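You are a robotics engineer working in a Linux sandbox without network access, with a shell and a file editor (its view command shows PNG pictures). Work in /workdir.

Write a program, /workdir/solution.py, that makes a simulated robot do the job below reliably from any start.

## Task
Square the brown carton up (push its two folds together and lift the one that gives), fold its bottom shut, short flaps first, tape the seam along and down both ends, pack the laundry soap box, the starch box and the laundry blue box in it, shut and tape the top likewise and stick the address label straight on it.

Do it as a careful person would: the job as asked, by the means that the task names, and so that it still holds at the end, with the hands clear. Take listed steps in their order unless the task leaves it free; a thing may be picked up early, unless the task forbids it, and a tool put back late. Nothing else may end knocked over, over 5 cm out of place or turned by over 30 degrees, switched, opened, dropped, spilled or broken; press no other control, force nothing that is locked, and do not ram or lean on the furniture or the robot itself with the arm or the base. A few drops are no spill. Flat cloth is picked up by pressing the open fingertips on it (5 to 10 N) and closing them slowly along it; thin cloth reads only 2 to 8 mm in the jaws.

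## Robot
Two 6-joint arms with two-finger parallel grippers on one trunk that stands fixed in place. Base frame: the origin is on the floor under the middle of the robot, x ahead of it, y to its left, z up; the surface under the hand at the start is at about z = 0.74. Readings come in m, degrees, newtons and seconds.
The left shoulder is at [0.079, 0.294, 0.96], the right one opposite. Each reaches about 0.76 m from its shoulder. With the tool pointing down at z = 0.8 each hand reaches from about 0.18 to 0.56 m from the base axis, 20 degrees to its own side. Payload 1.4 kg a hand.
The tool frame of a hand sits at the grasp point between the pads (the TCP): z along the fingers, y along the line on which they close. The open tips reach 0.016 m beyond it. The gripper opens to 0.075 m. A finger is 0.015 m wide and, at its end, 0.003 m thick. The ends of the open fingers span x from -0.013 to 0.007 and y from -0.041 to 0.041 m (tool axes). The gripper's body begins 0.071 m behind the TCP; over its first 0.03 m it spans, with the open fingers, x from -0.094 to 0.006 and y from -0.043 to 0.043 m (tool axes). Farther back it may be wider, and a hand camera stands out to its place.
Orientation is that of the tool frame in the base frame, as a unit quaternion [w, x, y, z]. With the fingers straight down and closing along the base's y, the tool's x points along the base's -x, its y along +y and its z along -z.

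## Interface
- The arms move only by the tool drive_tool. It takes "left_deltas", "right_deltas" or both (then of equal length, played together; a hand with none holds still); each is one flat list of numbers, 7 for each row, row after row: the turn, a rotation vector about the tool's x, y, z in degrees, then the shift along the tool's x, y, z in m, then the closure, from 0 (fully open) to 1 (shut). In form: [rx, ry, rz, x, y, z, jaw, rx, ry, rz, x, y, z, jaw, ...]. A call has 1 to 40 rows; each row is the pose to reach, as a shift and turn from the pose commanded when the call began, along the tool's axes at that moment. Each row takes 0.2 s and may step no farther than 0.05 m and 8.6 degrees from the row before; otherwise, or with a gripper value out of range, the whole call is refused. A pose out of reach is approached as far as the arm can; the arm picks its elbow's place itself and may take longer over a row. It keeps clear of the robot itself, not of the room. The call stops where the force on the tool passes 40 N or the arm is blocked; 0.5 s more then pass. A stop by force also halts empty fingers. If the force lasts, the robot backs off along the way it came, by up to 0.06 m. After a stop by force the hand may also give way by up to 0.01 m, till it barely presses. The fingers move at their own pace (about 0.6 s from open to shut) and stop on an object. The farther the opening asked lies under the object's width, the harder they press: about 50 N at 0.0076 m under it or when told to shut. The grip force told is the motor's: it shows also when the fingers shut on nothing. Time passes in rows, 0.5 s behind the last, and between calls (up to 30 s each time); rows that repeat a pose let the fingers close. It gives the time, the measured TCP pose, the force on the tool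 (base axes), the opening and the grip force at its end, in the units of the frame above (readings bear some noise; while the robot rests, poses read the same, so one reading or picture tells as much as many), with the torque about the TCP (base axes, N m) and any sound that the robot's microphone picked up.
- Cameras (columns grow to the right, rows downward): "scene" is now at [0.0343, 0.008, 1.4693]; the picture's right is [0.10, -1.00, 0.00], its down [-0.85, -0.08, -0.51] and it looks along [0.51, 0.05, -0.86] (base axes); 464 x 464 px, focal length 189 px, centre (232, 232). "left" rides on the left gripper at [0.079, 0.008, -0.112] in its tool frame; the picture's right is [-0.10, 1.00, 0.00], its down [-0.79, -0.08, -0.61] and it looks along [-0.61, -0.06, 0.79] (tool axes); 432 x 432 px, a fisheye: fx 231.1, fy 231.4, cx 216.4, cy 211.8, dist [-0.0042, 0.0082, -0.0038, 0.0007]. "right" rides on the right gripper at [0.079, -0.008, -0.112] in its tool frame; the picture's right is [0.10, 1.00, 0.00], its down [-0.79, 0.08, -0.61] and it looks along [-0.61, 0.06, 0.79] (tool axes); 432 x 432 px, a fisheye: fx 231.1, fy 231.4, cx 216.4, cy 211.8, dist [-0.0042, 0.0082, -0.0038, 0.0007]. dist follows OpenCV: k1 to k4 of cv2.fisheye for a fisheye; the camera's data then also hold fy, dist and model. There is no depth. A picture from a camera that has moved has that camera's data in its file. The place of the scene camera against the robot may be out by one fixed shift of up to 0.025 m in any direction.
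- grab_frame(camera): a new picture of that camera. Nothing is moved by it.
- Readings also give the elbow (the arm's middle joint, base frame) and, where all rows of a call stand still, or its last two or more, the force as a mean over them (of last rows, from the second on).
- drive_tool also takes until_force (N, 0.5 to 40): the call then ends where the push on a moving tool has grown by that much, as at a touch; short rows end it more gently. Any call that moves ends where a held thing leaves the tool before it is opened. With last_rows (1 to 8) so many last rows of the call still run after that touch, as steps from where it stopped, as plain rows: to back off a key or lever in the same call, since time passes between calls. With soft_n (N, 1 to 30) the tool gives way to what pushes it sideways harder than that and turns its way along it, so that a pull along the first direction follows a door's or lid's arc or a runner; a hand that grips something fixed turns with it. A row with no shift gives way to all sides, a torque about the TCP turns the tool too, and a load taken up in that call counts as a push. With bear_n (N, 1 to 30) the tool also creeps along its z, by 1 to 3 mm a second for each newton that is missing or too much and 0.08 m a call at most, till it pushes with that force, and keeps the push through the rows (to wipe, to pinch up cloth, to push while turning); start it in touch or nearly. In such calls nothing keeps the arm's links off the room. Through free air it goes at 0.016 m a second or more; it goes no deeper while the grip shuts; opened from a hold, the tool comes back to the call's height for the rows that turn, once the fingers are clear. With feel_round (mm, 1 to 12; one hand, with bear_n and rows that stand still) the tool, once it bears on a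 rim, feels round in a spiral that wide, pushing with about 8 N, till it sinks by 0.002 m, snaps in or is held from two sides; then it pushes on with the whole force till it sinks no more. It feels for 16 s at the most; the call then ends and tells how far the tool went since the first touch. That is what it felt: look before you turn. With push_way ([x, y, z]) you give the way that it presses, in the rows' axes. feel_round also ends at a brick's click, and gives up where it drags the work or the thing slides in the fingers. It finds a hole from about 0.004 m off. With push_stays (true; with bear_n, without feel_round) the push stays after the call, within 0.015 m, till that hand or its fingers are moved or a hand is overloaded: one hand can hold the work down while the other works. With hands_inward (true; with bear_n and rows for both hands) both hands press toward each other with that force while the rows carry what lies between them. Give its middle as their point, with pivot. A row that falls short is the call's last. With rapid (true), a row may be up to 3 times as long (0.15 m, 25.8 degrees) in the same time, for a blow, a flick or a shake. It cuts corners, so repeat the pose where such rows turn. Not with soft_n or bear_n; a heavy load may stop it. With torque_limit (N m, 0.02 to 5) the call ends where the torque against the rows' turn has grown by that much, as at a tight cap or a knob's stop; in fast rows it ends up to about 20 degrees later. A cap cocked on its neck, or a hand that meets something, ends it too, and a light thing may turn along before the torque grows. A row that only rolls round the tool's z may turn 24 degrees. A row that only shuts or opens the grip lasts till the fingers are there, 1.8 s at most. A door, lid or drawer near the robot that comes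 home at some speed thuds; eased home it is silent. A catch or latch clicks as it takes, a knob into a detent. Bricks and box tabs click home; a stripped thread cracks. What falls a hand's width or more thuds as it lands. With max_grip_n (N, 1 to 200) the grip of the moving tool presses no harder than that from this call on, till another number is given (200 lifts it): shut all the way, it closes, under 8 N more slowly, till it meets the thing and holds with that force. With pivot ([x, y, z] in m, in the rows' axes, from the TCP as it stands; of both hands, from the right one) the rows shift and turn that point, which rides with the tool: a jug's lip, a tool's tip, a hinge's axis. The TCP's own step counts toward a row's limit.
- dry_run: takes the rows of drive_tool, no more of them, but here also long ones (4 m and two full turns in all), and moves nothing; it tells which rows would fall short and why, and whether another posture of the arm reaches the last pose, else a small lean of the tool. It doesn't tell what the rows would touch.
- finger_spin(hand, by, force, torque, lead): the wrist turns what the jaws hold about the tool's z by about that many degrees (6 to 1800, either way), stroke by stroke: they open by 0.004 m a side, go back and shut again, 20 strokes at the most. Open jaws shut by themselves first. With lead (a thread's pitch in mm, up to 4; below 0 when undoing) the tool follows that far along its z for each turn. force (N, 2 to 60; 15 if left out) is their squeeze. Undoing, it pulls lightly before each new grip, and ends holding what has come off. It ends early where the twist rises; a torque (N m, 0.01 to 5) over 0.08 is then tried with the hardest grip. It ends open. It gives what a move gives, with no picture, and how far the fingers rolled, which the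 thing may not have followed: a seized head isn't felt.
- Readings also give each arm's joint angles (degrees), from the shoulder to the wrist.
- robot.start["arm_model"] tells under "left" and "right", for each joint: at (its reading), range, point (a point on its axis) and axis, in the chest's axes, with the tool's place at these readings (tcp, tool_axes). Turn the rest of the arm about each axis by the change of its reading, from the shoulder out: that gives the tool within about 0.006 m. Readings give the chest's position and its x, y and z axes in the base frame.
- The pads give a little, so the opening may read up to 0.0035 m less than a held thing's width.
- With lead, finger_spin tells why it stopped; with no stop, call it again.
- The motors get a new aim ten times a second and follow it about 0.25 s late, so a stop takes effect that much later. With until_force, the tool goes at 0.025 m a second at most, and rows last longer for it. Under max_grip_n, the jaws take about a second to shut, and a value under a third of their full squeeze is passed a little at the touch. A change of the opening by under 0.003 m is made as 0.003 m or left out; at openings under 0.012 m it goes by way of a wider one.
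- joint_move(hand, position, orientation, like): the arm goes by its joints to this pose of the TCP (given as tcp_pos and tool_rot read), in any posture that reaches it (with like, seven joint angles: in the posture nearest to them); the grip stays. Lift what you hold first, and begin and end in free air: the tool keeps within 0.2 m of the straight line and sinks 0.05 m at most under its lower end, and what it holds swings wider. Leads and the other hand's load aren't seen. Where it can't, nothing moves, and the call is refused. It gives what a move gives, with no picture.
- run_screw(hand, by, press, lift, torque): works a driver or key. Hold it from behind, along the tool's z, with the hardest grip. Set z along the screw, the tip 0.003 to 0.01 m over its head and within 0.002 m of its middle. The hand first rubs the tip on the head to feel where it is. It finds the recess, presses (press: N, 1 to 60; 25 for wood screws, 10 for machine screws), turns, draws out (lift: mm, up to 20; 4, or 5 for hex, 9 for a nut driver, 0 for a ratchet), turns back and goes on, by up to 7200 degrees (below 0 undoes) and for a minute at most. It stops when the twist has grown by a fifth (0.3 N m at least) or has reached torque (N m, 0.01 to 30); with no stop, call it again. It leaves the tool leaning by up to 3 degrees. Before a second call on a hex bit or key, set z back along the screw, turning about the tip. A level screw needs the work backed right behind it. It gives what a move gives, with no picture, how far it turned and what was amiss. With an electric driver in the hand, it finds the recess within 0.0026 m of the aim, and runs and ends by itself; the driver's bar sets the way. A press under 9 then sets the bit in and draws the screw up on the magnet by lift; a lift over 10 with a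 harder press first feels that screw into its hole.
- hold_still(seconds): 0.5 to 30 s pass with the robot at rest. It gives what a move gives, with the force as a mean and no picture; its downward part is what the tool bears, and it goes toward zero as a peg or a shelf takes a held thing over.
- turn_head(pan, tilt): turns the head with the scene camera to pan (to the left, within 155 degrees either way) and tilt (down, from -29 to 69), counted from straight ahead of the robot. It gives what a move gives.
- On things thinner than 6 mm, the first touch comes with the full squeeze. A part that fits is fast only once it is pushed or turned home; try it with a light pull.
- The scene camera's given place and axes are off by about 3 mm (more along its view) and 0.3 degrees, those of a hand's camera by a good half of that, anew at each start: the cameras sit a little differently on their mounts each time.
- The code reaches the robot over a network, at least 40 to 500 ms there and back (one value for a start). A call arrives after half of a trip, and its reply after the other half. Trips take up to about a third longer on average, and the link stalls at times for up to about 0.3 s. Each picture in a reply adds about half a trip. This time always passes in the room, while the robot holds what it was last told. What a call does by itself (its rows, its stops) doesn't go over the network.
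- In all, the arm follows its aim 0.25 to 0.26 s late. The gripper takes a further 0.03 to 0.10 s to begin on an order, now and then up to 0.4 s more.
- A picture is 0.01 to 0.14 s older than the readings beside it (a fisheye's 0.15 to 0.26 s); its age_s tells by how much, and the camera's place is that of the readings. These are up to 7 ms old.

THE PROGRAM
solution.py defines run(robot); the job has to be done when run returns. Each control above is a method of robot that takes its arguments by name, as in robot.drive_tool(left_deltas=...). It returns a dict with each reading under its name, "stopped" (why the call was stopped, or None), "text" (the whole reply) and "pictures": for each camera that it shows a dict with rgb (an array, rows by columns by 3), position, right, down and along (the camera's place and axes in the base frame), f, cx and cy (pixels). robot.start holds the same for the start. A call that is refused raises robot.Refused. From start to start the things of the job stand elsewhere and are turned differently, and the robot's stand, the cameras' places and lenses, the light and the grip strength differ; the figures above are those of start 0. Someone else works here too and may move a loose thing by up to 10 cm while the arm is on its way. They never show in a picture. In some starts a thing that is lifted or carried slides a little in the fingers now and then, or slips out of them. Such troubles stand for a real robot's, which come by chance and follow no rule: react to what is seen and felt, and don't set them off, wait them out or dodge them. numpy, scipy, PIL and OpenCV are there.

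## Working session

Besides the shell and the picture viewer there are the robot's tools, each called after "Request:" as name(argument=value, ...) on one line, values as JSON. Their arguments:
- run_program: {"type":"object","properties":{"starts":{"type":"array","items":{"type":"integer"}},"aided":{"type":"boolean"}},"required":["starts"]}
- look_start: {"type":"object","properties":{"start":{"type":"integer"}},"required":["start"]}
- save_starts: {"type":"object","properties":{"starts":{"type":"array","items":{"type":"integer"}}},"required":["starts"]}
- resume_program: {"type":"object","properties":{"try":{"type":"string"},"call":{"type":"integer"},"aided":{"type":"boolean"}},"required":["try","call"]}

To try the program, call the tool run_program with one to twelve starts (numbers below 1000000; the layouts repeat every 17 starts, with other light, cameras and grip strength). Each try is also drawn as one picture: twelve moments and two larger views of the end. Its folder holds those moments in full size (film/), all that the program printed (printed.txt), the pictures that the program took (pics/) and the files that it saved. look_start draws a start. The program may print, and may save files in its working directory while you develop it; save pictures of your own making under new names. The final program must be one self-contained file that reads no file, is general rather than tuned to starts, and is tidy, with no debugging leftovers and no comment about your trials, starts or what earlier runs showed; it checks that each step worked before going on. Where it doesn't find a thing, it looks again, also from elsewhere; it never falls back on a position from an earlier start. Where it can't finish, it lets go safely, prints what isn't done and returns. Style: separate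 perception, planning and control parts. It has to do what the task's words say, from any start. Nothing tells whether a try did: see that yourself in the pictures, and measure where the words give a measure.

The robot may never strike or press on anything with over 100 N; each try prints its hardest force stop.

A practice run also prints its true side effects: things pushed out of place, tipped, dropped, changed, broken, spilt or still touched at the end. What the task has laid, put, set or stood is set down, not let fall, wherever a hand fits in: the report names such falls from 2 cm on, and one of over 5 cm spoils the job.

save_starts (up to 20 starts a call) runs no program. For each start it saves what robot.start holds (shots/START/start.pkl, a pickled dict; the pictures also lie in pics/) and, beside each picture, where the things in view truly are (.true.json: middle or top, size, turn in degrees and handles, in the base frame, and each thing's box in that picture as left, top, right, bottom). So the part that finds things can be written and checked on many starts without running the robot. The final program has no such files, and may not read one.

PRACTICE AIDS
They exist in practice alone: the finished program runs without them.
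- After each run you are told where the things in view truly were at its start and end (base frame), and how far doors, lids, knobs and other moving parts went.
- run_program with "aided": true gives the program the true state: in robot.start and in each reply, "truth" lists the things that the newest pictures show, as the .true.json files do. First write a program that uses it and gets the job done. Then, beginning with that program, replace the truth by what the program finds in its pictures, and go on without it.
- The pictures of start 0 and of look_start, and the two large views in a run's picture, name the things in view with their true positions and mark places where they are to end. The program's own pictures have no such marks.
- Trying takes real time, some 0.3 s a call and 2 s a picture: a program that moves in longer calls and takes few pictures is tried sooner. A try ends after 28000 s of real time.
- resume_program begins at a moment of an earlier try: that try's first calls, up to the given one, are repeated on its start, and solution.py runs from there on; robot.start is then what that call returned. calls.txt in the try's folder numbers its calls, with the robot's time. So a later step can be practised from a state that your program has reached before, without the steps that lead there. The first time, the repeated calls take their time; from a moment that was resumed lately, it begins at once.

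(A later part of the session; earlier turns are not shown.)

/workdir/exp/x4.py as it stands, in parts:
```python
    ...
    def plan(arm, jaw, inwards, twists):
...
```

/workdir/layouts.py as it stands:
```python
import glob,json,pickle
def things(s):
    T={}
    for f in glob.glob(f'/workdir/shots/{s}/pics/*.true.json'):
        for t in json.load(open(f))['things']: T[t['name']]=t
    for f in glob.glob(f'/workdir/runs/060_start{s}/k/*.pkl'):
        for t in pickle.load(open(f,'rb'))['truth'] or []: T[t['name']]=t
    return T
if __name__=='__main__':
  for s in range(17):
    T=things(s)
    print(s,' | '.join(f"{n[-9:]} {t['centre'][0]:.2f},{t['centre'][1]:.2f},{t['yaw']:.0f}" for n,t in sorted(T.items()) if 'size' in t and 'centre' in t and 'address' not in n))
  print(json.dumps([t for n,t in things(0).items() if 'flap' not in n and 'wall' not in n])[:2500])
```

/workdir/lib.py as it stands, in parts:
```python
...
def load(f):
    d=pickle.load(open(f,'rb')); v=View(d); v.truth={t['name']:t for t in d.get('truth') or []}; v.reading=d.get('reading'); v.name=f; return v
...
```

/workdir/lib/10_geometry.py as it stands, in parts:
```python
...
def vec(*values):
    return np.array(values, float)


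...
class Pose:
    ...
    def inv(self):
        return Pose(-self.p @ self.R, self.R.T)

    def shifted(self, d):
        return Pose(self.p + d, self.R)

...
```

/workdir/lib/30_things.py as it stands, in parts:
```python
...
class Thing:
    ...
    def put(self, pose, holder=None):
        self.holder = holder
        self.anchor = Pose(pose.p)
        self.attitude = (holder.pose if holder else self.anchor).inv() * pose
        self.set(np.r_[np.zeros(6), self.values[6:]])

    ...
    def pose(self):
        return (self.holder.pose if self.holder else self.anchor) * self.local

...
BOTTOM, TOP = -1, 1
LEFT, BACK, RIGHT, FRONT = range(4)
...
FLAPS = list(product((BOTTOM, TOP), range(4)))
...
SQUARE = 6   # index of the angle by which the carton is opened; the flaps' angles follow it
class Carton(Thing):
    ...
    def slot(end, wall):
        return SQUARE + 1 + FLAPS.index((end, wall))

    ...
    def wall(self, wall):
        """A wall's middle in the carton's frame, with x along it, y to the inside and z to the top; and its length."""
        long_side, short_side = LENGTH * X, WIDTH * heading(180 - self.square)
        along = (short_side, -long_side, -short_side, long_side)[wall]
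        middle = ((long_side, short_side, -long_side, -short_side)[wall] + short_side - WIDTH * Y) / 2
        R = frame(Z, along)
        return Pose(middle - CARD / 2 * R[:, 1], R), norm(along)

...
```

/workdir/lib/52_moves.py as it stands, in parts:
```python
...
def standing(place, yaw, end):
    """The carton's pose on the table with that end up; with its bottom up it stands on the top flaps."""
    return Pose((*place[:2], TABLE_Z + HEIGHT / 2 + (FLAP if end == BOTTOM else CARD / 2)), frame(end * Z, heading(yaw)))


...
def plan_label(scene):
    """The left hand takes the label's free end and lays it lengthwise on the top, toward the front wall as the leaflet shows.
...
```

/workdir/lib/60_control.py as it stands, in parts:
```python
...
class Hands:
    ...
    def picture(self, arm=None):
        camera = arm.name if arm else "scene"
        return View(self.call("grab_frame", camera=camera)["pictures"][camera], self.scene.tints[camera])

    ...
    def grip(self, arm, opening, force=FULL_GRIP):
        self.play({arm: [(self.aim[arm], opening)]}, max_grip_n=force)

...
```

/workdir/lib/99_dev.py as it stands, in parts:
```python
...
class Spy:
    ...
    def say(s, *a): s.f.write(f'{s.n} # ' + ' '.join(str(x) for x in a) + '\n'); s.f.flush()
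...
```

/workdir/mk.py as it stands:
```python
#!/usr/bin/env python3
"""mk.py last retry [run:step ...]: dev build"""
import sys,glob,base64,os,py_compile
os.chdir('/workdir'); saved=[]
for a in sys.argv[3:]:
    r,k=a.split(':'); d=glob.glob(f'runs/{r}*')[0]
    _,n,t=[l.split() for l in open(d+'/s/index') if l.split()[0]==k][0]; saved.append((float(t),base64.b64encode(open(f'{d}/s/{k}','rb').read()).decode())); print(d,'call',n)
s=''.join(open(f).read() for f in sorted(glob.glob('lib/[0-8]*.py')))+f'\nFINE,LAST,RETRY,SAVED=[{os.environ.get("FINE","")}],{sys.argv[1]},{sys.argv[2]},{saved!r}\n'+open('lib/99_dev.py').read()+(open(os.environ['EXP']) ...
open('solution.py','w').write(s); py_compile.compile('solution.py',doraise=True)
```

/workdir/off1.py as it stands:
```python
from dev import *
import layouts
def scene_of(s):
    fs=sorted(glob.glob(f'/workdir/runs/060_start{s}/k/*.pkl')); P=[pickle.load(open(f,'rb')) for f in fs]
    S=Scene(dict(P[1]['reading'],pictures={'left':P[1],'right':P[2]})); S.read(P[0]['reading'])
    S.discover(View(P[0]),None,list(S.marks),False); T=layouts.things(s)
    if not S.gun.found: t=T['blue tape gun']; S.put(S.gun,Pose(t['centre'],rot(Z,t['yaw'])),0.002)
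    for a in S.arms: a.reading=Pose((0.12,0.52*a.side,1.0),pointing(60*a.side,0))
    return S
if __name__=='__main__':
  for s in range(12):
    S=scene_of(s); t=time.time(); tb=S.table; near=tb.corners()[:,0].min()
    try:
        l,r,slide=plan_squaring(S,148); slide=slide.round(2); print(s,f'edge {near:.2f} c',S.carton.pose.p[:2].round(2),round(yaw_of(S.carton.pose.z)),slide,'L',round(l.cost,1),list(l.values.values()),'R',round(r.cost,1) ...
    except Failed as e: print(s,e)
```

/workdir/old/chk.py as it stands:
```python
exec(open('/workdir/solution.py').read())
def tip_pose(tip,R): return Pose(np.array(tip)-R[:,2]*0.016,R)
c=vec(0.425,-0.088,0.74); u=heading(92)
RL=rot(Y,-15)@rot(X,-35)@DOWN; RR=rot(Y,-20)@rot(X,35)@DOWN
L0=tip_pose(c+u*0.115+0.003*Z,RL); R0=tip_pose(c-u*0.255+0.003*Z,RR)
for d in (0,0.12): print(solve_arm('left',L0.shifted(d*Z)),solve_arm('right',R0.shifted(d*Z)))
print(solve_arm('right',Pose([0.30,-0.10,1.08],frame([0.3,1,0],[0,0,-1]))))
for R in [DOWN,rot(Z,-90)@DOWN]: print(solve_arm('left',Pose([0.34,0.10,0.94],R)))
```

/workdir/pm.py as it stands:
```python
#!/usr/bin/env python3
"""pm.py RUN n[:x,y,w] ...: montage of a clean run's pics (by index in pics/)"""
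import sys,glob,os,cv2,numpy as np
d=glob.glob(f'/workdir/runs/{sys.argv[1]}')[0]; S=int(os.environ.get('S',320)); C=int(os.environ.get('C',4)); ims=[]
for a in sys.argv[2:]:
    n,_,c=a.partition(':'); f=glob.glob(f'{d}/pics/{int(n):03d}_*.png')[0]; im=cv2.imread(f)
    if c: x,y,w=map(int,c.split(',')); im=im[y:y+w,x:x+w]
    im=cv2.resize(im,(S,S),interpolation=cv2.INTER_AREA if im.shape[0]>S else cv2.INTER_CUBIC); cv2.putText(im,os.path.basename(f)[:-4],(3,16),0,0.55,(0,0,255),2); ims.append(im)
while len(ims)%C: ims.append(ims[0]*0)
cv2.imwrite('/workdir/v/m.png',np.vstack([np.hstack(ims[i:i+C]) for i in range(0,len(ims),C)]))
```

View /workdir/v/m.png

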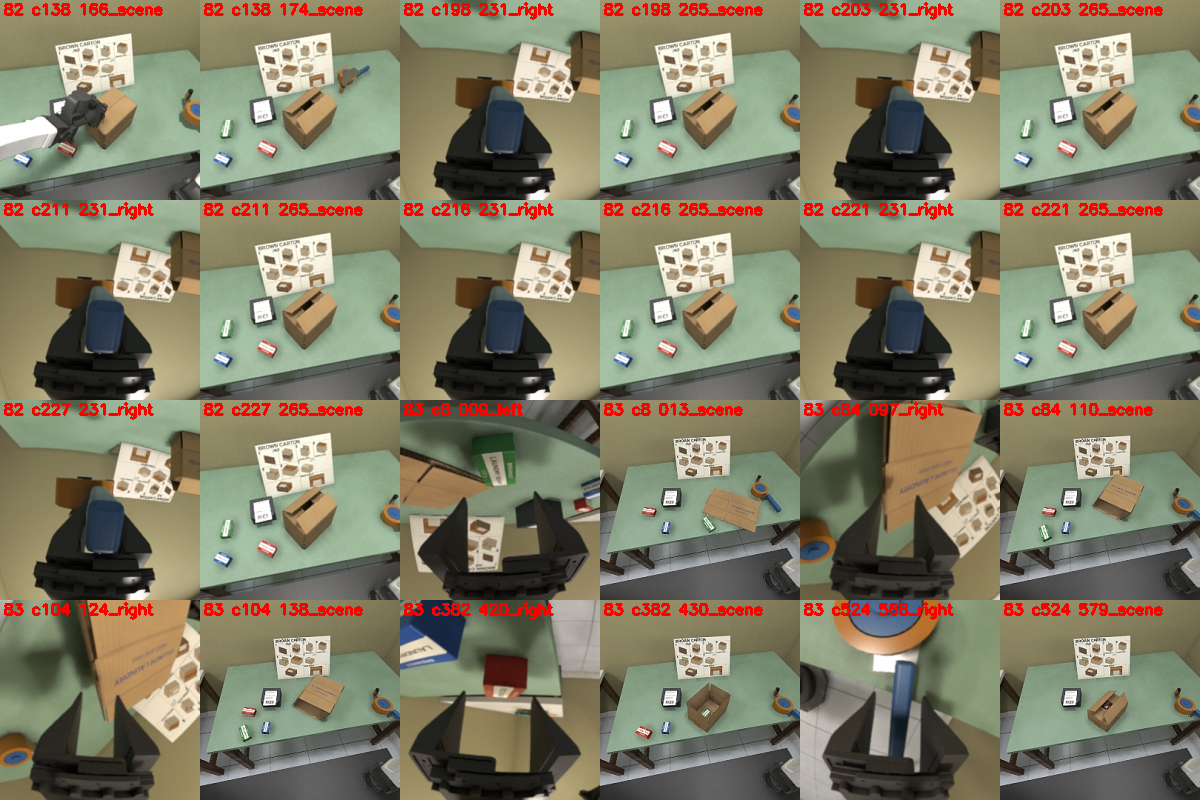

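```bash
cd /workdir; S=300 ./pm.py 111_start82 216 222 230 231; ls runs/111_start82/film; sed -n 1,172p lib/60_control.py
```

```text
00_0s.png
01_20s.png
02_72s.png
03_97s.png
04_130s.png
05_169s.png
06_228s.png
07_288s.png
08_327s.png
09_379s.png
10_496s.png
11_537s.png


# ============================================================================
# Control
# ============================================================================

ROW_TIME, MAX_ROWS = 0.2, 40
FULL_GRIP = 200
MAX_SAG = 21.5   # degrees by which a hand may be held back before the robot takes the arm to be blocked
MAX_TRIM, MAX_LAG = vec(0.8, 1.2, 1.2, 4, 3, 3), vec(1.2, 1.8, 1.8, 4, 3.5, 3.5)
Stop = namedtuple("Stop", "pose opening loads", defaults=(None, ()))


class Hands:
    """Takes the hands through true poses, allowing for their soft joints, and takes the pictures."""

    def __init__(self, robot, scene):
        self.robot, self.scene = robot, scene
        self.aim = {arm: arm.reading for arm in scene.arms}   # the commanded pose
        self.jaw = {arm: arm.opening for arm in scene.arms}
        self.trim = {arm: np.zeros(6) for arm in scene.arms}   # by how much the joints come to rest short of the command
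        self.give = {arm: np.zeros(6) for arm in scene.arms}   # the part of the command that bears loads
        self.heard = ""

    def call(self, name, **arguments):
        try:
            reply = getattr(self.robot, name)(**arguments)
        except self.robot.Refused as refusal:
            raise Failed(f"{name} was refused: {refusal}") from refusal
        if "left_tcp_pos" in reply:
            self.scene.read(reply)
        self.heard = " ".join(re.findall(r"heard: (.*)", reply["text"]))
        return reply

    def picture(self, arm=None):
        camera = arm.name if arm else "scene"
        return View(self.call("grab_frame", camera=camera)["pictures"][camera], self.scene.tints[camera])

    def look(self, arm=None):
        return self.scene.absorb(self.picture(arm), arm)

    def wait(self, seconds):
        self.call("hold_still", seconds=seconds)

    def play(self, rows, **options):
        """Plays rows {arm: [(commanded pose, opening), ...]}, and keeps track of where the command has got to."""
        while any(rows.values()):
            deltas, count = {}, min(MAX_ROWS, *map(len, rows.values()))
            for arm, steps in rows.items():
                back = self.aim[arm].inv()
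                table = [(*rotvec(back.R @ pose.R), *back(pose.p), np.clip(1 - opening / FULL_OPENING, 0, 1)) for pose, opening in steps[:count]]
                deltas[arm.name + "_deltas"] = np.round(table, 5).ravel().tolist()
            reply = self.call("drive_tool", **deltas, **options)
            shorts = re.findall(r"(left|right) hand out of reach.*?row (\d+).*?short by ([\d.]+) m and ([\d.]+) deg", reply["text"])
            count = min([count, *map(int, re.findall(r"stopped in row (\d+)", reply["text"])), *(int(short[1]) for short in shorts)])
            shorts = {name: vec(float(shift), float(turn)) for name, _, shift, turn in shorts}
            for arm, steps in rows.items():
                before, (asked, self.jaw[arm]) = steps[count - 2][0] if count > 1 else self.aim[arm], steps[count - 1]
                self.aim[arm] = asked.toward(before, min(1.0, np.max(shorts.get(arm.name, 0) / np.maximum(asked.gap(before), (1e-4, 1)))))
            if reply["stopped"]:
                touched = "as much as was asked" in reply["stopped"]
                for arm in rows if touched else self.scene.arms:
                    self.aim[arm], self.trim[arm], self.give[arm] = arm.reading, np.zeros(6), np.zeros(6)
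                if touched:
                    return
                dropped = [thing for arm in rows for thing in self.scene.held_by(arm) if "left the tool" in reply["text"]]
                for arm in rows:
                    arm.barred += [arm.joints] * (not dropped and f"{arm.name} hand" in reply["stopped"])
                raise Failed(f"a move was {reply['stopped']}", *dropped[:1])
            for arm in rows:
                if np.any(np.greater(shorts.get(arm.name, 0), (0.008, 4))):
                    arm.barred.append(arm.joints)
                    raise Failed(f"the {arm.name} hand could not get to where it was to go")
            rows = {arm: steps[count:] for arm, steps in rows.items()}

    def command(self, arm, stop):
        """The joints to command for a stop."""
        joints = arm.solve(arm.eased(stop.pose))[0]
        weights = [(thing.weight * Z, stop.pose(thing.local.p)) for thing in self.scene.held_by(arm)]
        give = arm.give(joints, [*stop.loads, *weights])
        self.give[arm] = give * MAX_SAG / max(abs(give[1:4].sum()), MAX_SAG)
        return np.clip(joints + self.give[arm] + self.trim[arm], JOINT_LOW + 0.5, JOINT_HIGH - 0.5)

    def follow(self, paths, speed=0.08, spin=30.0, **options):
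        """Moves hands together along {arm: [pose or Stop, ...]}, in straight pieces."""
        rows = {arm: [(self.aim[arm], self.jaw[arm])] for arm in paths}
        for stops in zip(*paths.values()):
            stops = {arm: stop if isinstance(stop, Stop) else Stop(stop) for arm, stop in zip(paths, stops)}
            goals = {arm: arm.reading_at(self.command(arm, stop)) for arm, stop in stops.items()}
            shift, turn = np.max([rows[arm][-1][0].gap(goals[arm]) for arm in paths], axis=0)
            count = max(1, math.ceil(max(shift / speed, turn / spin) / ROW_TIME))
            for arm, stop in stops.items():
                pose, opening = rows[arm][-1]
                change = 0.0 if stop.opening is None else stop.opening - opening
                rows[arm] += [(pose.toward(goals[arm], t), opening + t * change) for t in np.arange(1, count + 1) / count]
        self.play({arm: steps[1:] + steps[-1:] for arm, steps in rows.items()}, **options)

    def move(self, arm, *stops, **options):
        self.follow({arm: stops}, **options)

    def touch(self, arm, pose):
        """Creeps toward a pose till the hand meets something."""
        self.move(arm, pose, speed=0.006, until_force=8)

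    def grip(self, arm, opening, force=FULL_GRIP):
        self.play({arm: [(self.aim[arm], opening)]}, max_grip_n=force)

    def lag(self, arm):
        """In free air: by how much the joints are short of the command."""
        return arm.joints_read(self.aim[arm]) - arm.joints - self.give[arm]

    def rest(self, arm):
        self.trim[arm] = np.clip(self.lag(arm), -MAX_TRIM, MAX_TRIM)

    def relax(self, arm):
        """Sets the command to where the arm is, so that it no longer presses."""
        self.aim[arm], self.trim[arm], self.give[arm] = arm.reading, np.zeros(6), np.zeros(6)
        with suppress(Failed):
            self.call("joint_move", hand=arm.name, position=arm.reading.p.tolist(), like=np.insert(arm.joints, 2, 0).tolist(),
                      orientation=np.roll(Rotation.from_matrix(arm.reading.R).as_quat(), 1).tolist())

    def anchor(self, arm):
        """In free air: if the arm lags more than its joints can trail, the command is not where it was thought to be, and is set anew."""
        astray = np.any(np.abs(self.lag(arm)) > MAX_LAG)
        if astray:
            SPY.say('resync', arm.name, np.round(self.lag(arm), 1))  # DEV
            self.relax(arm)
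        return astray

    def settle(self, poses, tolerance=0.0015):
        """In free air: brings the hands' fingertips to {arm: pose} exactly."""
        for _ in range(3):
            for arm in poses:
                if arm.force > 24:
                    arm.barred.append(arm.joints)
                    self.relax(arm)
                    raise Failed(f"something is in the way of the {arm.name} hand")
                self.rest(arm)
            paths = {arm: [pose] for arm, pose in poses.items() if norm(arm.pose(TIP) - pose(TIP)) > tolerance}
            if not paths:
                return
            self.follow(paths)

    def travel(self, arm, pose, opening=None):
        """Takes a hand to a pose through free air."""
        self.anchor(arm)
        self.fly(arm, pose, opening)
        if self.anchor(arm):
            self.fly(arm, pose, opening)

    def fly(self, arm, pose, opening):
        opening = self.jaw[arm] if opening is None else opening
        loads = [carried(thing.local, thing.balls()) for thing in self.scene.held_by(arm)]
        hand = np.vstack([hand_balls(arm.opening), *(loads or [hand_balls(opening)])])
        room = Room.of(self.scene, arm)
        goal, margin = arm.solve(arm.eased(pose))

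        def gap_at(joints):
            return room.gap(arm.balls(joints, hand))

        way = margin > 0 and gap_at(goal) > -0.012 and find_way([arm.joints, *escapes(arm, arm.pose)], [goal, *escapes(arm, pose)], gap_at)
        if not way:
            raise Failed(f"the {arm.name} hand finds no clear way")
        postures = np.vstack([way[0], *(joint_line(a, b, 2.0)[1:] for a, b in zip(way, way[1:]))])
        postures += np.linspace(arm.joints_read(self.aim[arm]) - way[0], self.command(arm, Stop(pose)) - goal, len(postures))
        poses = [arm.reading_at(joints) for joints in postures]
        elapsed = np.cumsum([0] + [max(np.divide(a.gap(b), (0.16 if loads else 0.23, 40))) + 1e-6 for a, b in zip(poses, poses[1:])])
        progress = np.linspace(0, 1, 2 + int(elapsed[-1] / ROW_TIME))[1:]
        postures = np.column_stack([np.interp(progress * elapsed[-1], elapsed, column) for column in postures.T])
        rows = [(arm.reading_at(joints), self.jaw[arm] + t * (opening - self.jaw[arm])) for joints, t in zip(postures, progress)]
        self.play({arm: rows + rows[-1:]})
        self.rest(arm)
```

View /workdir/v/m.png

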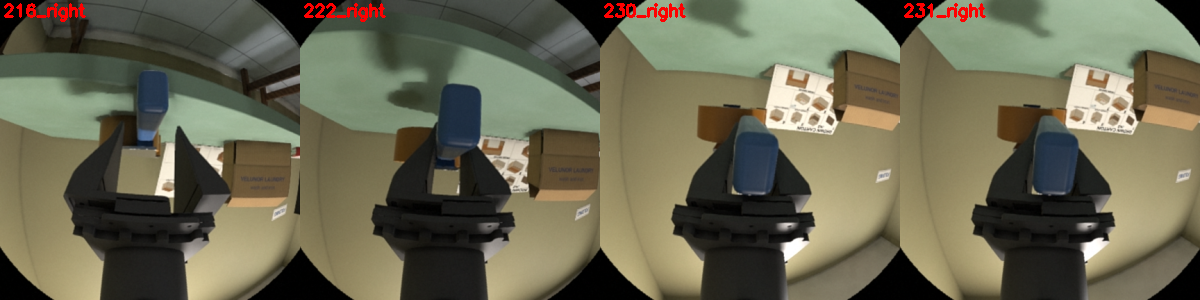

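```bash
cd /workdir; grep -n "def handle_grip" -A6 lib/52_moves.py; grep -n "^TAPING_GRIP" lib/*.py; cat > exp/e48.py <<'EOF'

def experiment(job):
    S=job.scene; H=job.hands; R=S.right
    def tell(tag):
        v=H.picture(R); cv2.imwrite(f'k/{tag}.jpg',np.uint8(v.rgb)[...,::-1]); t=SPY.seen.get('blue tape gun')
        if t:
            c,h=np.array(t['centre']),np.array(t['handles'][0]); inv=R.reading.inv()
            SPY.say(tag,'centre',inv(c)*1000,'handle',inv(h)*1000,'tilt',t['tilt'],'opening',R.opening,'tool z',R.reading.z,'tool x',R.reading.x)
    tell('a'); H.grip(R,0,200); tell('b')
    H.aim[R]=R.reading
    for f in (10,7,5):
        H.grip(R,0,f); tell(f'f{f}')
    H.grip(R,0,200); tell('c')
EOF
EXP=exp/e48.py ./mk.py 30 1
```

```text
363:def handle_grip(turn, tilt, along=-0.055):
364-    """The tool in the gun's frame, tilted toward the nose; at `turn` 180 the camera rides on the nose's side."""
365-    return Pose((along, HANDLE.pose.p[1], -0.002), pointing(0, tilt, turn))
366-
367-
368-TAPING_GRIP = handle_grip(180, 15)
369-
lib/52_moves.py:368:TAPING_GRIP = handle_grip(180, 15)
```

Request:
resume_program(try="111_start82", call=196, aided=true)

```text
start 82: the program ran to its end; ended at 449 s after 15 calls; force stops 0; side effects: order gun is still touched; picture: runs/112_start82/film.png
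truly, at the start (base frame, m): brown carton middle [0.337, -0.164, 0.742], turned -75.0 degrees; laundry soap box middle [0.468, 0.249, 0.755], turned -4.0 degrees; brown carton inside top [0.296, -0.175, 0.813], turned -75.0 degrees; starch box middle [0.333, 0.058, 0.758], turned 55.0 degrees; laundry blue box middle [0.322, 0.25, 0.757], turned -122.0 degrees; address label middle [0.505, 0.065, 0.815], turned -85.0 degrees; brown carton left wall middle [0.329, -0.135, 0.748], turned to 2.0 degrees (shut 90.0, open 0.0); brown carton left bottom flap middle [0.252, -0.156, 0.748], turned to 0.0 degrees (shut 90.0, open 0.0); brown carton front bottom flap middle [0.256, -0.186, 0.742], turned to 0.0 degrees (shut 90.0, open 0.0); brown carton left top flap middle [0.406, -0.114, 0.748], turned to 0.0 degrees (shut 90.0, open 0.0); brown carton front top flap middle [0.418, -0.142, 0.742], turned to 0.0 degrees (shut 90.0, open 0.0); label feeder middle [0.531, 0.067, 0.777], turned -85.0 degrees; brown carton back wall middle [0.373, -0.299, 0.751], turned to 178.0 degrees (shut 90.0, open 0.0); brown carton back bottom flap middle [0.292, -0.321, 0.751], turned to 0.0 degrees (shut 90.0, open 0.0); brown carton back top flap middle [0.454, -0.278, 0.751], turned to 0.0 degrees (shut 90.0, open 0.0)
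truly, at the end (base frame, m): brown carton middle [0.36, -0.19, 0.859], turned -56.0 degrees; laundry soap box middle [0.468, 0.249, 0.755], turned -4.0 degrees; starch box middle [0.333, 0.058, 0.758], turned 55.0 degrees; laundry blue box middle [0.322, 0.25, 0.757], turned -122.0 degrees; address label middle [0.505, 0.065, 0.815], turned -85.0 degrees; blue tape gun middle [0.337, -0.583, 0.961], turned 15.0 degrees; brown carton right wall middle [0.478, -0.237, 0.859], turned to 87.2 degrees (shut 90.0, open 0.0); brown carton front bottom flap middle [0.383, -0.174, 0.929], turned to 51.8 degrees (shut 90.0, open 0.0); brown carton right bottom flap middle [0.459, -0.207, 0.904], turned to 88.7 degrees (shut 90.0, open 0.0)
truly, parts that move: brown carton left wall turns from 90 (shut) to 0 (open) degrees: 2 at the start, 2 to 135 on the way, 87.2 at the end; brown carton left bottom flap turns from 90 (shut) to 0 (open) degrees: 0 at the start, 0 to 141.6 on the way, 88.7 at the end; brown carton front bottom flap turns from 90 (shut) to 0 (open) degrees: 0 at the start, -1.5 to 90.3 on the way, 51.8 at the end; brown carton left top flap turns from 90 (shut) to 0 (open) degrees: 0 at the start, 0 to 0 on the way, -0 at the end; brown carton front top flap turns from 90 (shut) to 0 (open) degrees: 0 at the start, -0.9 to 2.5 on the way, -0.3 at the end; brown carton back wall turns from 90 (shut) to 0 (open) degrees: 178 at the start, 45 to 178 on the way, 92.8 at the end; brown carton back bottom flap turns from 90 (shut) to 0 (open) degrees: 0 at the start, -20 to 90.4 on the way, 53.1 at the end; brown carton back top flap turns from 90 (shut) to 0 (open) degrees: 0 at the start, 0 to 2.5 on the way, 1.8 at the end
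```

```bash
cd /workdir; cp old/clean_110.py solution.py; grep '#' runs/112_start82/log.txt | cut -c1-220; python3 - <<'EOF'
import cv2,numpy as np
cv2.imwrite('v/m.png',np.hstack([cv2.resize(cv2.imread(f'runs/112_start82/k/{t}.jpg'),(300,300),interpolation=cv2.INTER_AREA) for t in ('a','f10','f7','f5')]))
EOF
```

```text
1 # a centre [-38.533 -18.127  83.583] handle [ 1.003  0.525 -1.529] tilt 174 opening 0.022 tool z [ 0.832  0.202 -0.517] tool x [-0.483 -0.195 -0.854]
3 # b centre [-38.467 -18.025  83.654] handle [ 1.068  0.628 -1.457] tilt 174 opening 0.022 tool z [ 0.832  0.202 -0.517] tool x [-0.483 -0.195 -0.854]
5 # f10 centre [-38.93  -18.049  83.043] handle [ 0.576  0.863 -2.026] tilt 174 opening 0.022 tool z [ 0.831  0.205 -0.517] tool x [-0.482 -0.195 -0.854]
7 # f7 centre [ -9.689 -13.43   91.844] handle [11.648  1.526  0.91 ] tilt 163 opening 0.0223 tool z [ 0.831  0.199 -0.519] tool x [-0.484 -0.201 -0.852]
9 # f5 centre [ -9.669 -13.526  91.825] handle [12.152  1.704  0.059] tilt 163 opening 0.0223 tool z [ 0.831  0.199 -0.519] tool x [-0.484 -0.201 -0.852]
11 # c centre [ -9.905 -13.823  92.06 ] handle [11.736  2.239  0.475] tilt 163 opening 0.022 tool z [ 0.831  0.198 -0.519] tool x [-0.485 -0.2   -0.852]
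```

View /workdir/v/m.png

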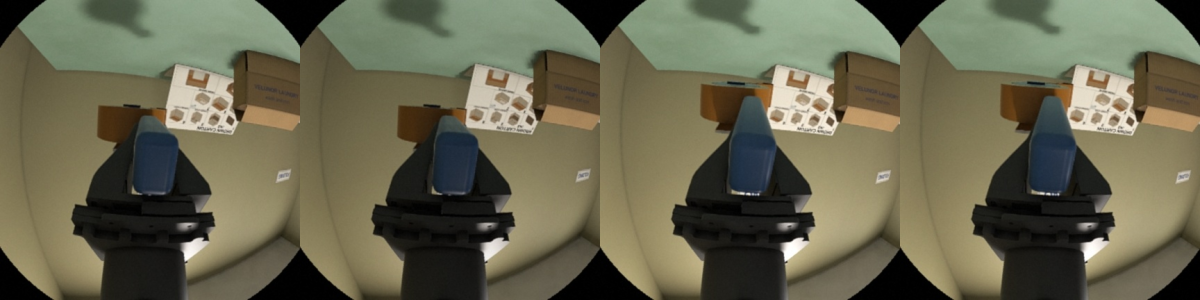

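```bash
cd /workdir; S=200 python3 chk.py 111 80 81 83 84 85 86 >/dev/null; cp v/m.png v/m1.png; S=200 python3 chk.py 111 87 88 89 90 91 > /dev/null; python3 - <<'EOF'
import cv2,numpy as np
a,b=cv2.imread('v/m1.png'),cv2.imread('v/m.png'); b=np.vstack([b,np.zeros((200,800,3),np.uint8)]); cv2.imwrite('v/m1.png',np.hstack([a,b]))
EOF
S=240 python3 chk2.py 111 80 81 83 84 85 86 87 88 89 90 91; S=240 python3 chk3.py 111 80 81 83 84 85 86 87 88 89 90 91; python3 - <<'EOF'
import cv2,numpy as np
cv2.imwrite('v/m2.png',np.vstack([cv2.imread('v/in.png'),cv2.imread('v/lab.png')]))
EOF
```

```text
(no output)
```

View /workdir/v/m1.png

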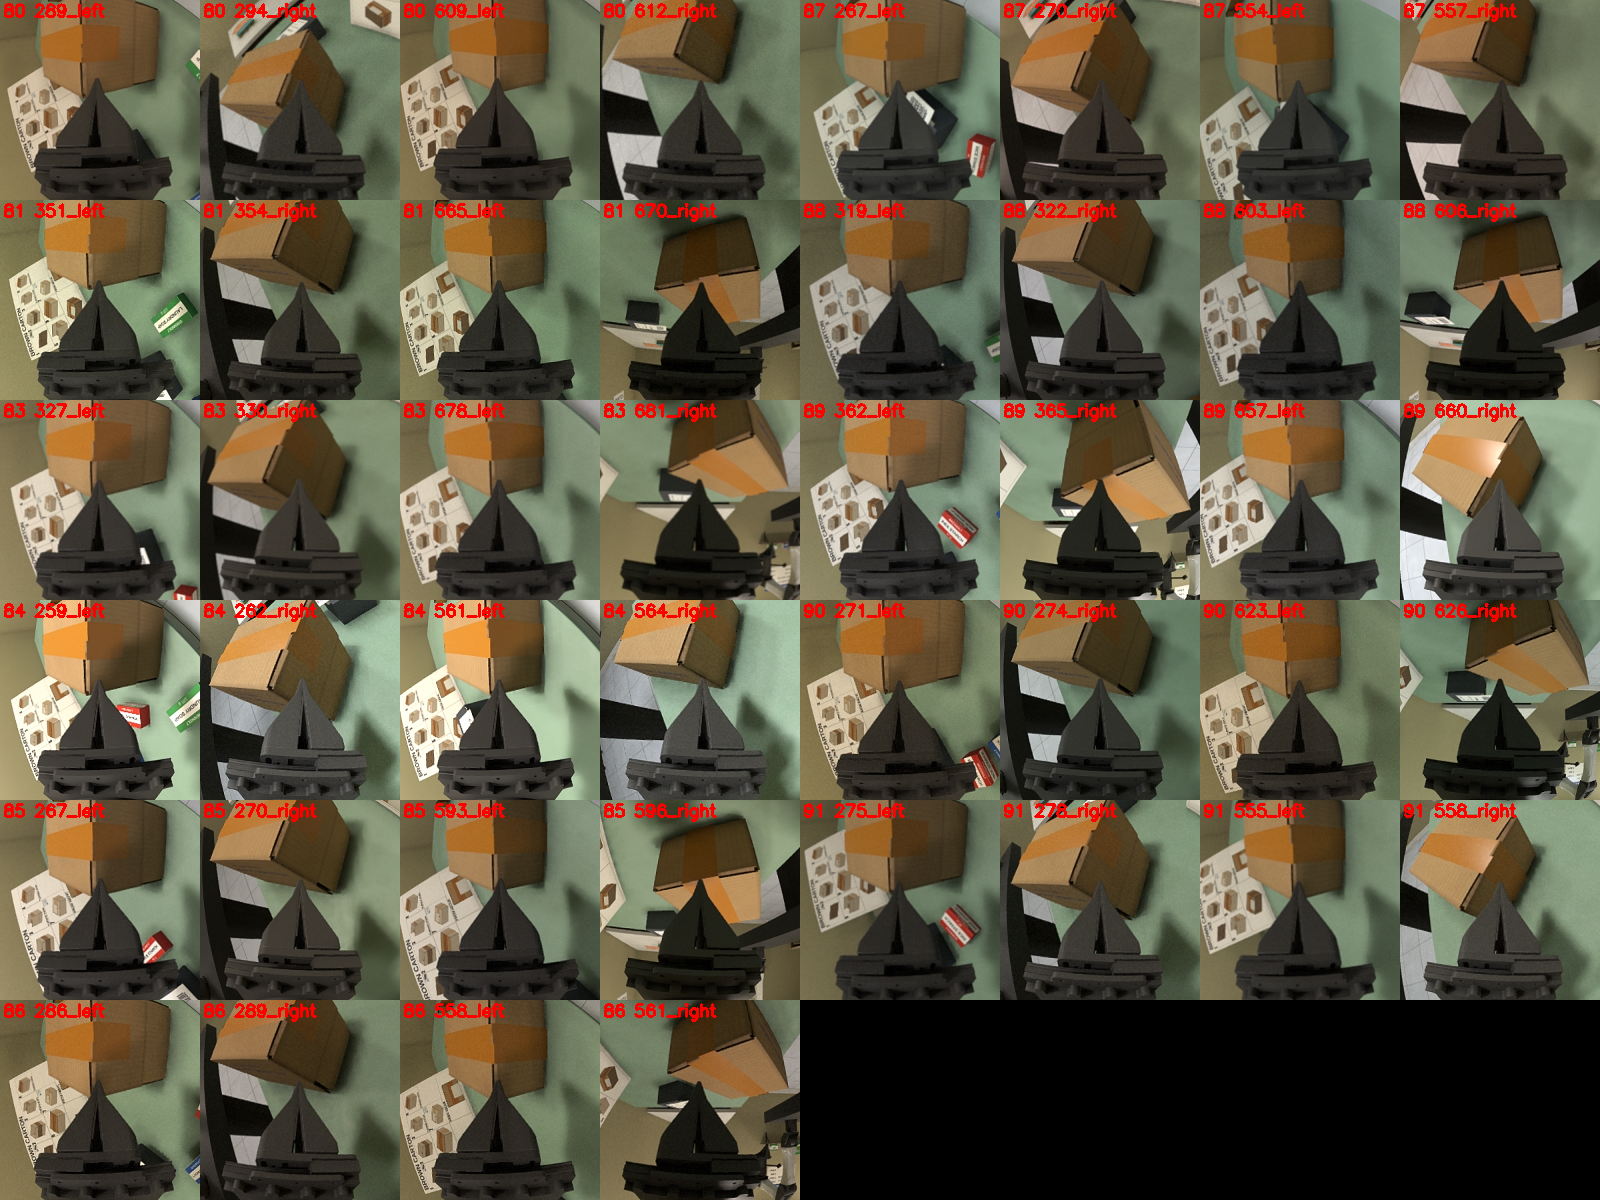

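View /workdir/v/m2.png

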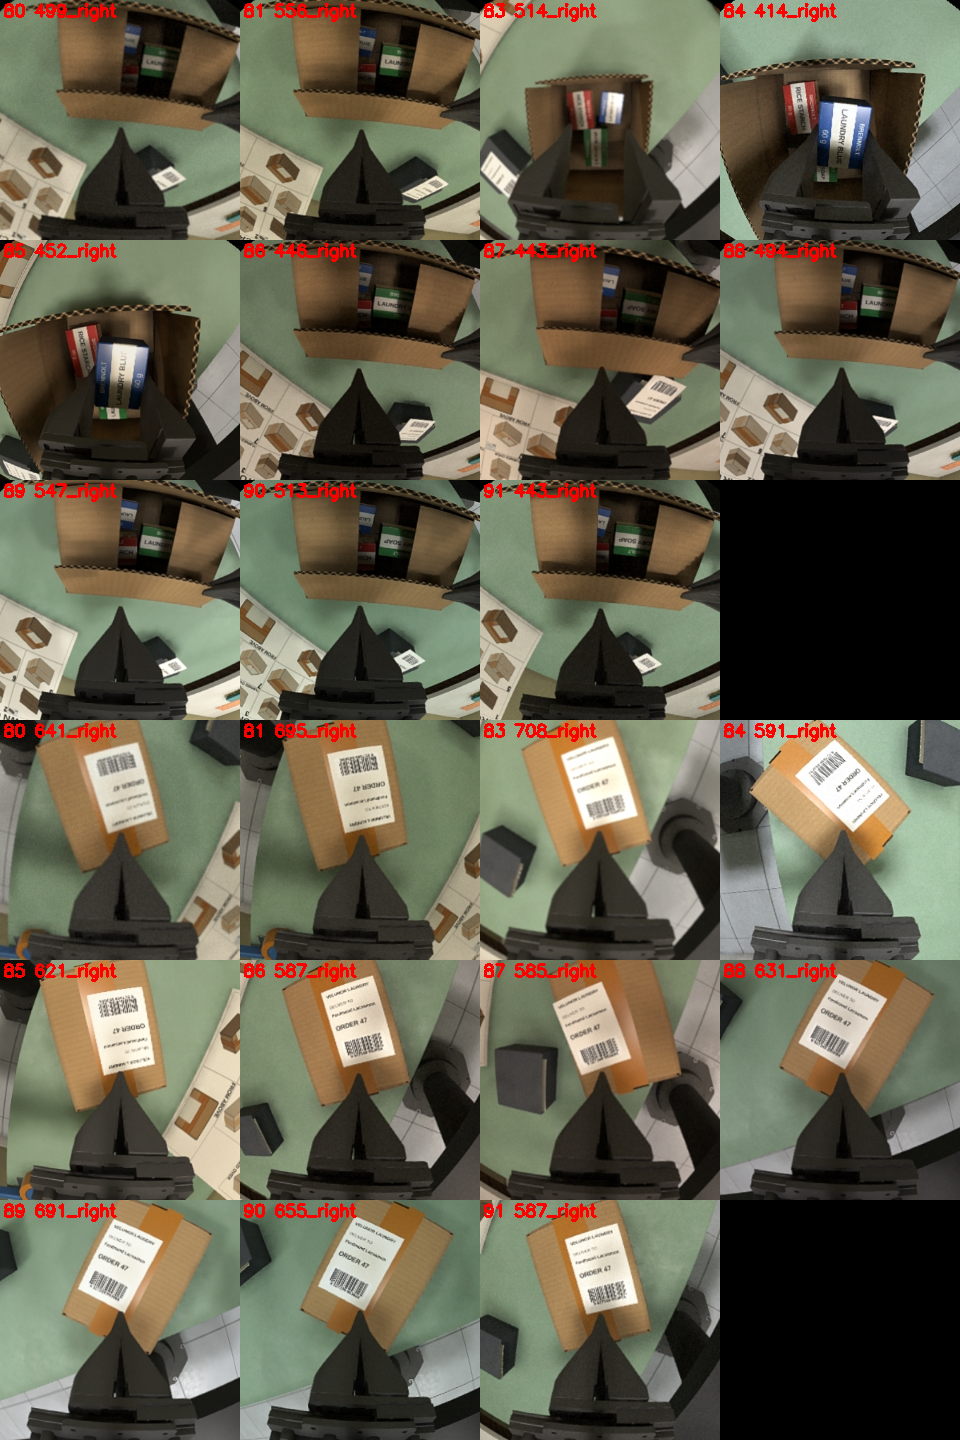

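```bash
cd /workdir; grep -n "Labelling = " -B3 -A42 lib/52_moves.py | cut -c1-175; ls runs/111_start87/pics/*.png | xargs -n1 basename | sed 's/.png//' | awk -F_ '$1>=557{printf "%s%s ", $1, substr($2,1,1)}'; echo;  ls runs/110_start70/pics/*.png | xargs -n1 basename | sed 's/.png//' | awk -F_ '$1>=572{printf "%s%s ", $1, substr($2,1,1)}'
```

```text
525-    return float(np.min(scene.table.size[:2] / 2 - np.abs(scene.table.pose.inv()(points)[:, :2])))
526-
527-
528:Labelling = namedtuple("Labelling", "grip place twist")
529-
530-
531-def plan_label(scene):
532-    """The left hand takes the label's free end and lays it lengthwise on the top, toward the front wall as the leaflet shows.
533-
534-    `grip` is the tool in the label's frame and `place` the label in the seam's; a label that is pinched aslant droops aside by `twist`.
535-    """
536-    carton, source, seam = scene.carton, scene.feeder.pose * LABEL.pose, seam_of(scene.carton, TOP)
537-    front = -np.sign(carton.pose.y @ seam.y)
538-
539-    def build(side, yaw, tilt, camera):
540-        R = frame(cos(tilt) * heading(90 + yaw) - sin(tilt) * Z, camera * heading(yaw))
541-        grip = tool_at(vec(np.clip(yaw / 30, -1, 1) * 0.022, 0.009 - LABEL.size[1] / 2, 0), R, vec(0, 0, 0.012))
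542-        place = Pose((0, side * 0.024, 0.001), rot(Z, -90))
543-        taking, laying = source * grip, seam * place * grip
544-        keys = [taking, taking.backed(0.04), laying, laying.backed(0.04), laying.shifted(0.07 * Z)]
545-        clear = walls.gap(body_at(scene.left, keys[:2], hand)) > 0.01
546-        return Labelling(grip, place, 0.2 * tilt * sin(yaw)) if clear else None, keys
547-
548-    room, walls, hand = Room.of(scene, scene.left, (scene.feeder, carton, scene.right)), Room(carton.blocks()), hand_balls(0.026)
549-    return need(choose(scene.left, build, room, hand=hand, side=ranked(4.0, front, -front), yaw=around(0, 15, 3, 2.0),
550-                       tilt=ranked(2.0, 14, 19, 24) + [(9, 29)], camera=ranked(0, 1, -1)), "take the label")
551-
552-
553-def plan_label_press(scene, place, balls):
554-    """The right hand's fingertips on the far half of the label."""
555-    spots = [(cost, place(y * Y)) for cost, y in ranked(1.0, 0.025, 0.04, 0.01)]
556-    return plan_touch(scene, scene.right, balls, point=spots, azimuth=around(yaw_of(place.p - scene.right.mount), 12, 5, 0.2),
557-                      tilt=ranked(0.7, 10, 25, 40, 50, 58), roll=[(0, 0)])
557r 560l 563l 568l 570l 585r 587r 589r 593r 595r 602r 
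572r 575l 577l 583l 585l 598r 600r 602r 607r 610r 615r 
```

```bash
cd /workdir; S=260 ./pm.py 111_start87 563:66,40,300 568:66,40,300 570:66,40,300 585:120,50,190; cp v/m.png v/m1.png; S=260 ./pm.py 110_start70 577:66,40,300 583:66,40,300 585:66,40,300 598:120,50,190; python3 - <<'EOF'
import cv2,numpy as np
cv2.imwrite('v/m.png',np.vstack([cv2.imread('v/m1.png'),cv2.imread('v/m.png')]))
EOF
grep -n "def white_patch" -A16 lib/40_perception.py; grep -h "label covers" runs/10[2-4]_start*/printed.txt | awk '{print $4,$13}' | sort | uniq -c | sort -k3 -n | tail -6; for n in 36 53; do grep -h "label covers" runs/10[0-4]_start$n/printed.txt; done
```

```text
347:def white_patch(view, plane, size):
348-    """The area of the largest white patch on an oblong in the x, y plane of a frame, and by how much it is askew there."""
349-    step = 0.001
350-    grid = np.moveaxis(np.mgrid[-size[0] / 2:size[0] / 2:step, -size[1] / 2:size[1] / 2:step, :1], 0, -1)[:, :, 0]
351-    pixels = view.project(plane(grid))
352-    white = (sample(view.shares[WHITE], pixels) > 0.5) & view.shows(pixels)
353-    patches, count = ndimage.label(ndimage.binary_opening(ndimage.binary_fill_holes(ndimage.binary_closing(white, iterations=2)), iterations=2))
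354-    if count == 0:
355-        return 0.0, 0.0
356-    cells = np.argwhere(patches == 1 + np.argmax(np.bincount(patches.ravel())[1:]))
357-    return len(cells) * step ** 2, wrap(cv2.minAreaRect(np.float32(cells))[2], 90)
      1 108% 1.1
      1 105% 1.3
      1 103% 1.6
      1 104% 1.8
      1 110% 2.1
      1 103% 2.7
The label covers 103% of its size on the carton and is 1.6 degrees off straight.
The label covers 108% of its size on the carton and is 1.1 degrees off straight.
```

View /workdir/v/m.png

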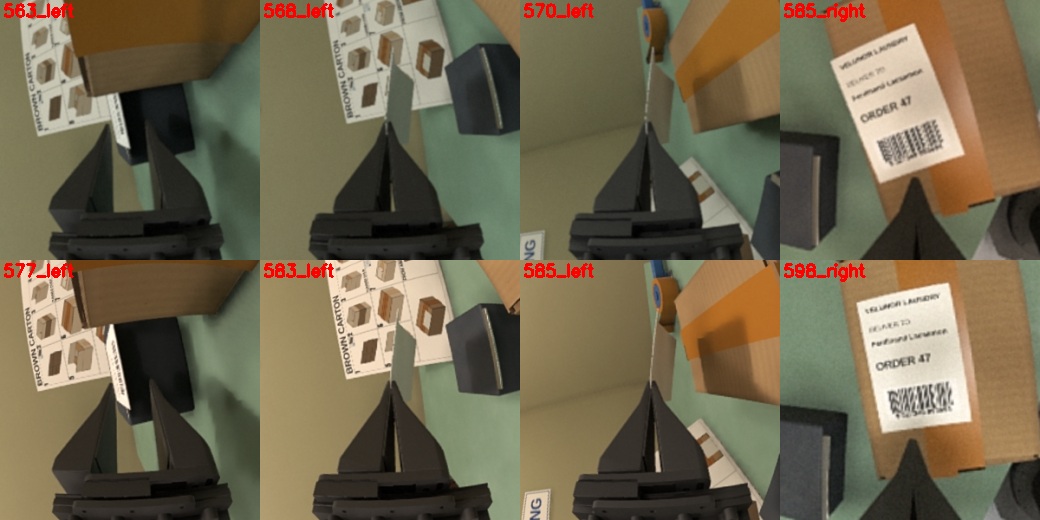

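```bash
cd /workdir; cat > g4.py <<'EOF'
from off1 import *
for name,(x,y,yaw) in (('87',(0.492,-0.204,-54)),('70',(0.507,-0.229,-61))):
    S=scene_of(2); 
    for b in S.boxes: b.found=False
    p=standing(vec(0,0),yaw,TOP); S.carton.values[SQUARE]=89
    for e,w in FLAPS: S.carton.values[S.carton.slot(e,w)]=90
    p=p.shifted(vec(x,y,0)-(p*S.carton.wall(FRONT)[0]).p*(1,1,0)); S.put(S.carton,p,0.003)
    c=plan_label(S); print(name,p.p.round(3),S.feeder.pose.p.round(3),round(c.cost,1),c.values,round(c.plan.twist,1))
EOF
python3 g4.py; sed -n '/    def centre/,/    def fold_short/p' lib/70_job.py | cut -c1-170; python3 - <<'EOF'
import json,glob
t=json.load(open(glob.glob('/workdir/start0/pics/000_scene*.json')[0])); print([k for k in t][:12])
EOF
```

```text
    def centre(self, end, leeway=(0.035, 12)):
        """Brings the carton back to the place of work if it has strayed or fallen from there."""
        scene, hands, carton = self.scene, self.hands, self.scene.carton
        self.stand_up(end)
        goal = self.work_pose = min((self.work_pose.turned(rot(Z, flip)) for flip in (0, 180)), key=lambda pose: pose.gap(carton.pose)[1])
        if np.all(np.less(goal.gap(carton.pose), leeway)):
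            return
        choice = plan_sliding(scene, end, goal)
        arm, at = choice.arm, choice.plan
        self.park(*(other for other in scene.arms if other is not arm))
        self.take_flap(arm, lambda: at(0))
        way = [at(share) for share in np.linspace(0, 1, 6)]
        hands.move(arm, *(pose.shifted(0.004 * Z) for pose in way), way[-1], speed=0.06, spin=20)
        hands.grip(arm, 0.02)
        hands.move(arm, way[-1].backed(0.05), speed=0.12)
        scene.put(carton, goal, 0.01)
        self.sight(carton, arm)

    def fold_short(self, end, wall):
['position', 'right', 'down', 'along', 'f', 'cx', 'cy', 'age_s']Traceback (most recent call last):
  File "/workdir/g4.py", line 8, in <module>
    c=plan_label(S); print(name,p.p.round(3),S.feeder.pose.p.round(3),round(c.cost,1),c.values,round(c.plan.twist,1))
  File "/workdir/lib/52_moves.py", line 549, in plan_label
    return need(choose(scene.left, build, room, hand=hand, side=ranked(4.0, front, -front), yaw=around(0, 15, 3, 2.0),
                       tilt=ranked(2.0, 14, 19, 24) + [(9, 29)], camera=ranked(0, 1, -1)), "take the label")
  File "/workdir/lib/50_planning.py", line 149, in need
    raise Failed(f"no hand can {what}")
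dev.Failed: no hand can take the label
```

```bash
cd /workdir; sed -i 's/standing(vec(0,0),yaw,TOP)/standing(vec(0,0),yaw+180,TOP)/' g4.py; cat >> g4.py <<'EOF'
    for dx,dy in ((-0.01,0),(-0.02,0),(-0.03,0),(0,-0.01),(0,-0.02),(0,-0.03),(-0.02,-0.02),(-0.04,-0.02),(0.01,0),(0,0.01)):
        S.put(S.carton,p.shifted(vec(dx,dy,0)),0.003)
        try: c=plan_label(S); print('   ',dx,dy,round(c.cost,1),list(c.values.values()),round(c.plan.twist,1))
        except Failed: print('   ',dx,dy,'none')
EOF
python3 g4.py
```

```text
87 [ 0.434 -0.246  0.79 ] [ 0.581 -0.089  0.778] 4.0 {'side': np.float64(1.0), 'yaw': -30, 'tilt': 14, 'camera': 1} -1.4
    -0.01 0 4.0 [np.float64(1.0), -30, 14, 1] -1.4
    -0.02 0 4.0 [np.float64(1.0), -30, 14, 1] -1.4
    -0.03 0 6.0 [np.float64(1.0), -30, 19, 1] -1.9
    0 -0.01 4.0 [np.float64(1.0), -30, 14, 1] -1.4
    0 -0.02 4.0 [np.float64(1.0), -30, 14, 1] -1.4
    0 -0.03 4.0 [np.float64(1.0), -30, 14, 1] -1.4
    -0.02 -0.02 4.0 [np.float64(1.0), -30, 14, 1] -1.4
    -0.04 -0.02 4.0 [np.float64(1.0), -30, 14, 1] -1.4
    0.01 0 4.0 [np.float64(1.0), -30, 14, 1] -1.4
    0 0.01 4.0 [np.float64(1.0), -30, 14, 1] -1.4
70 [ 0.444 -0.264  0.79 ] [ 0.581 -0.089  0.778] 4.0 {'side': np.float64(1.0), 'yaw': -30, 'tilt': 14, 'camera': 1} -1.4
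    -0.01 0 4.0 [np.float64(1.0), -30, 14, 1] -1.4
    -0.02 0 4.0 [np.float64(1.0), -30, 14, 1] -1.4
    -0.03 0 4.0 [np.float64(1.0), -30, 14, 1] -1.4
    0 -0.01 4.0 [np.float64(1.0), -30, 14, 1] -1.4
    0 -0.02 2.8 [np.float64(1.0), -15, 14, 1] -0.7
    0 -0.03 2.8 [np.float64(1.0), -15, 14, 1] -0.7
    -0.02 -0.02 4.0 [np.float64(1.0), -30, 14, 1] -1.4
    -0.04 -0.02 4.0 [np.float64(1.0), -30, 14, 1] -1.4
    0.01 0 4.0 [np.float64(1.0), -30, 14, 1] -1.4
    0 0.01 4.0 [np.float64(1.0), -30, 14, 1] -1.4
```

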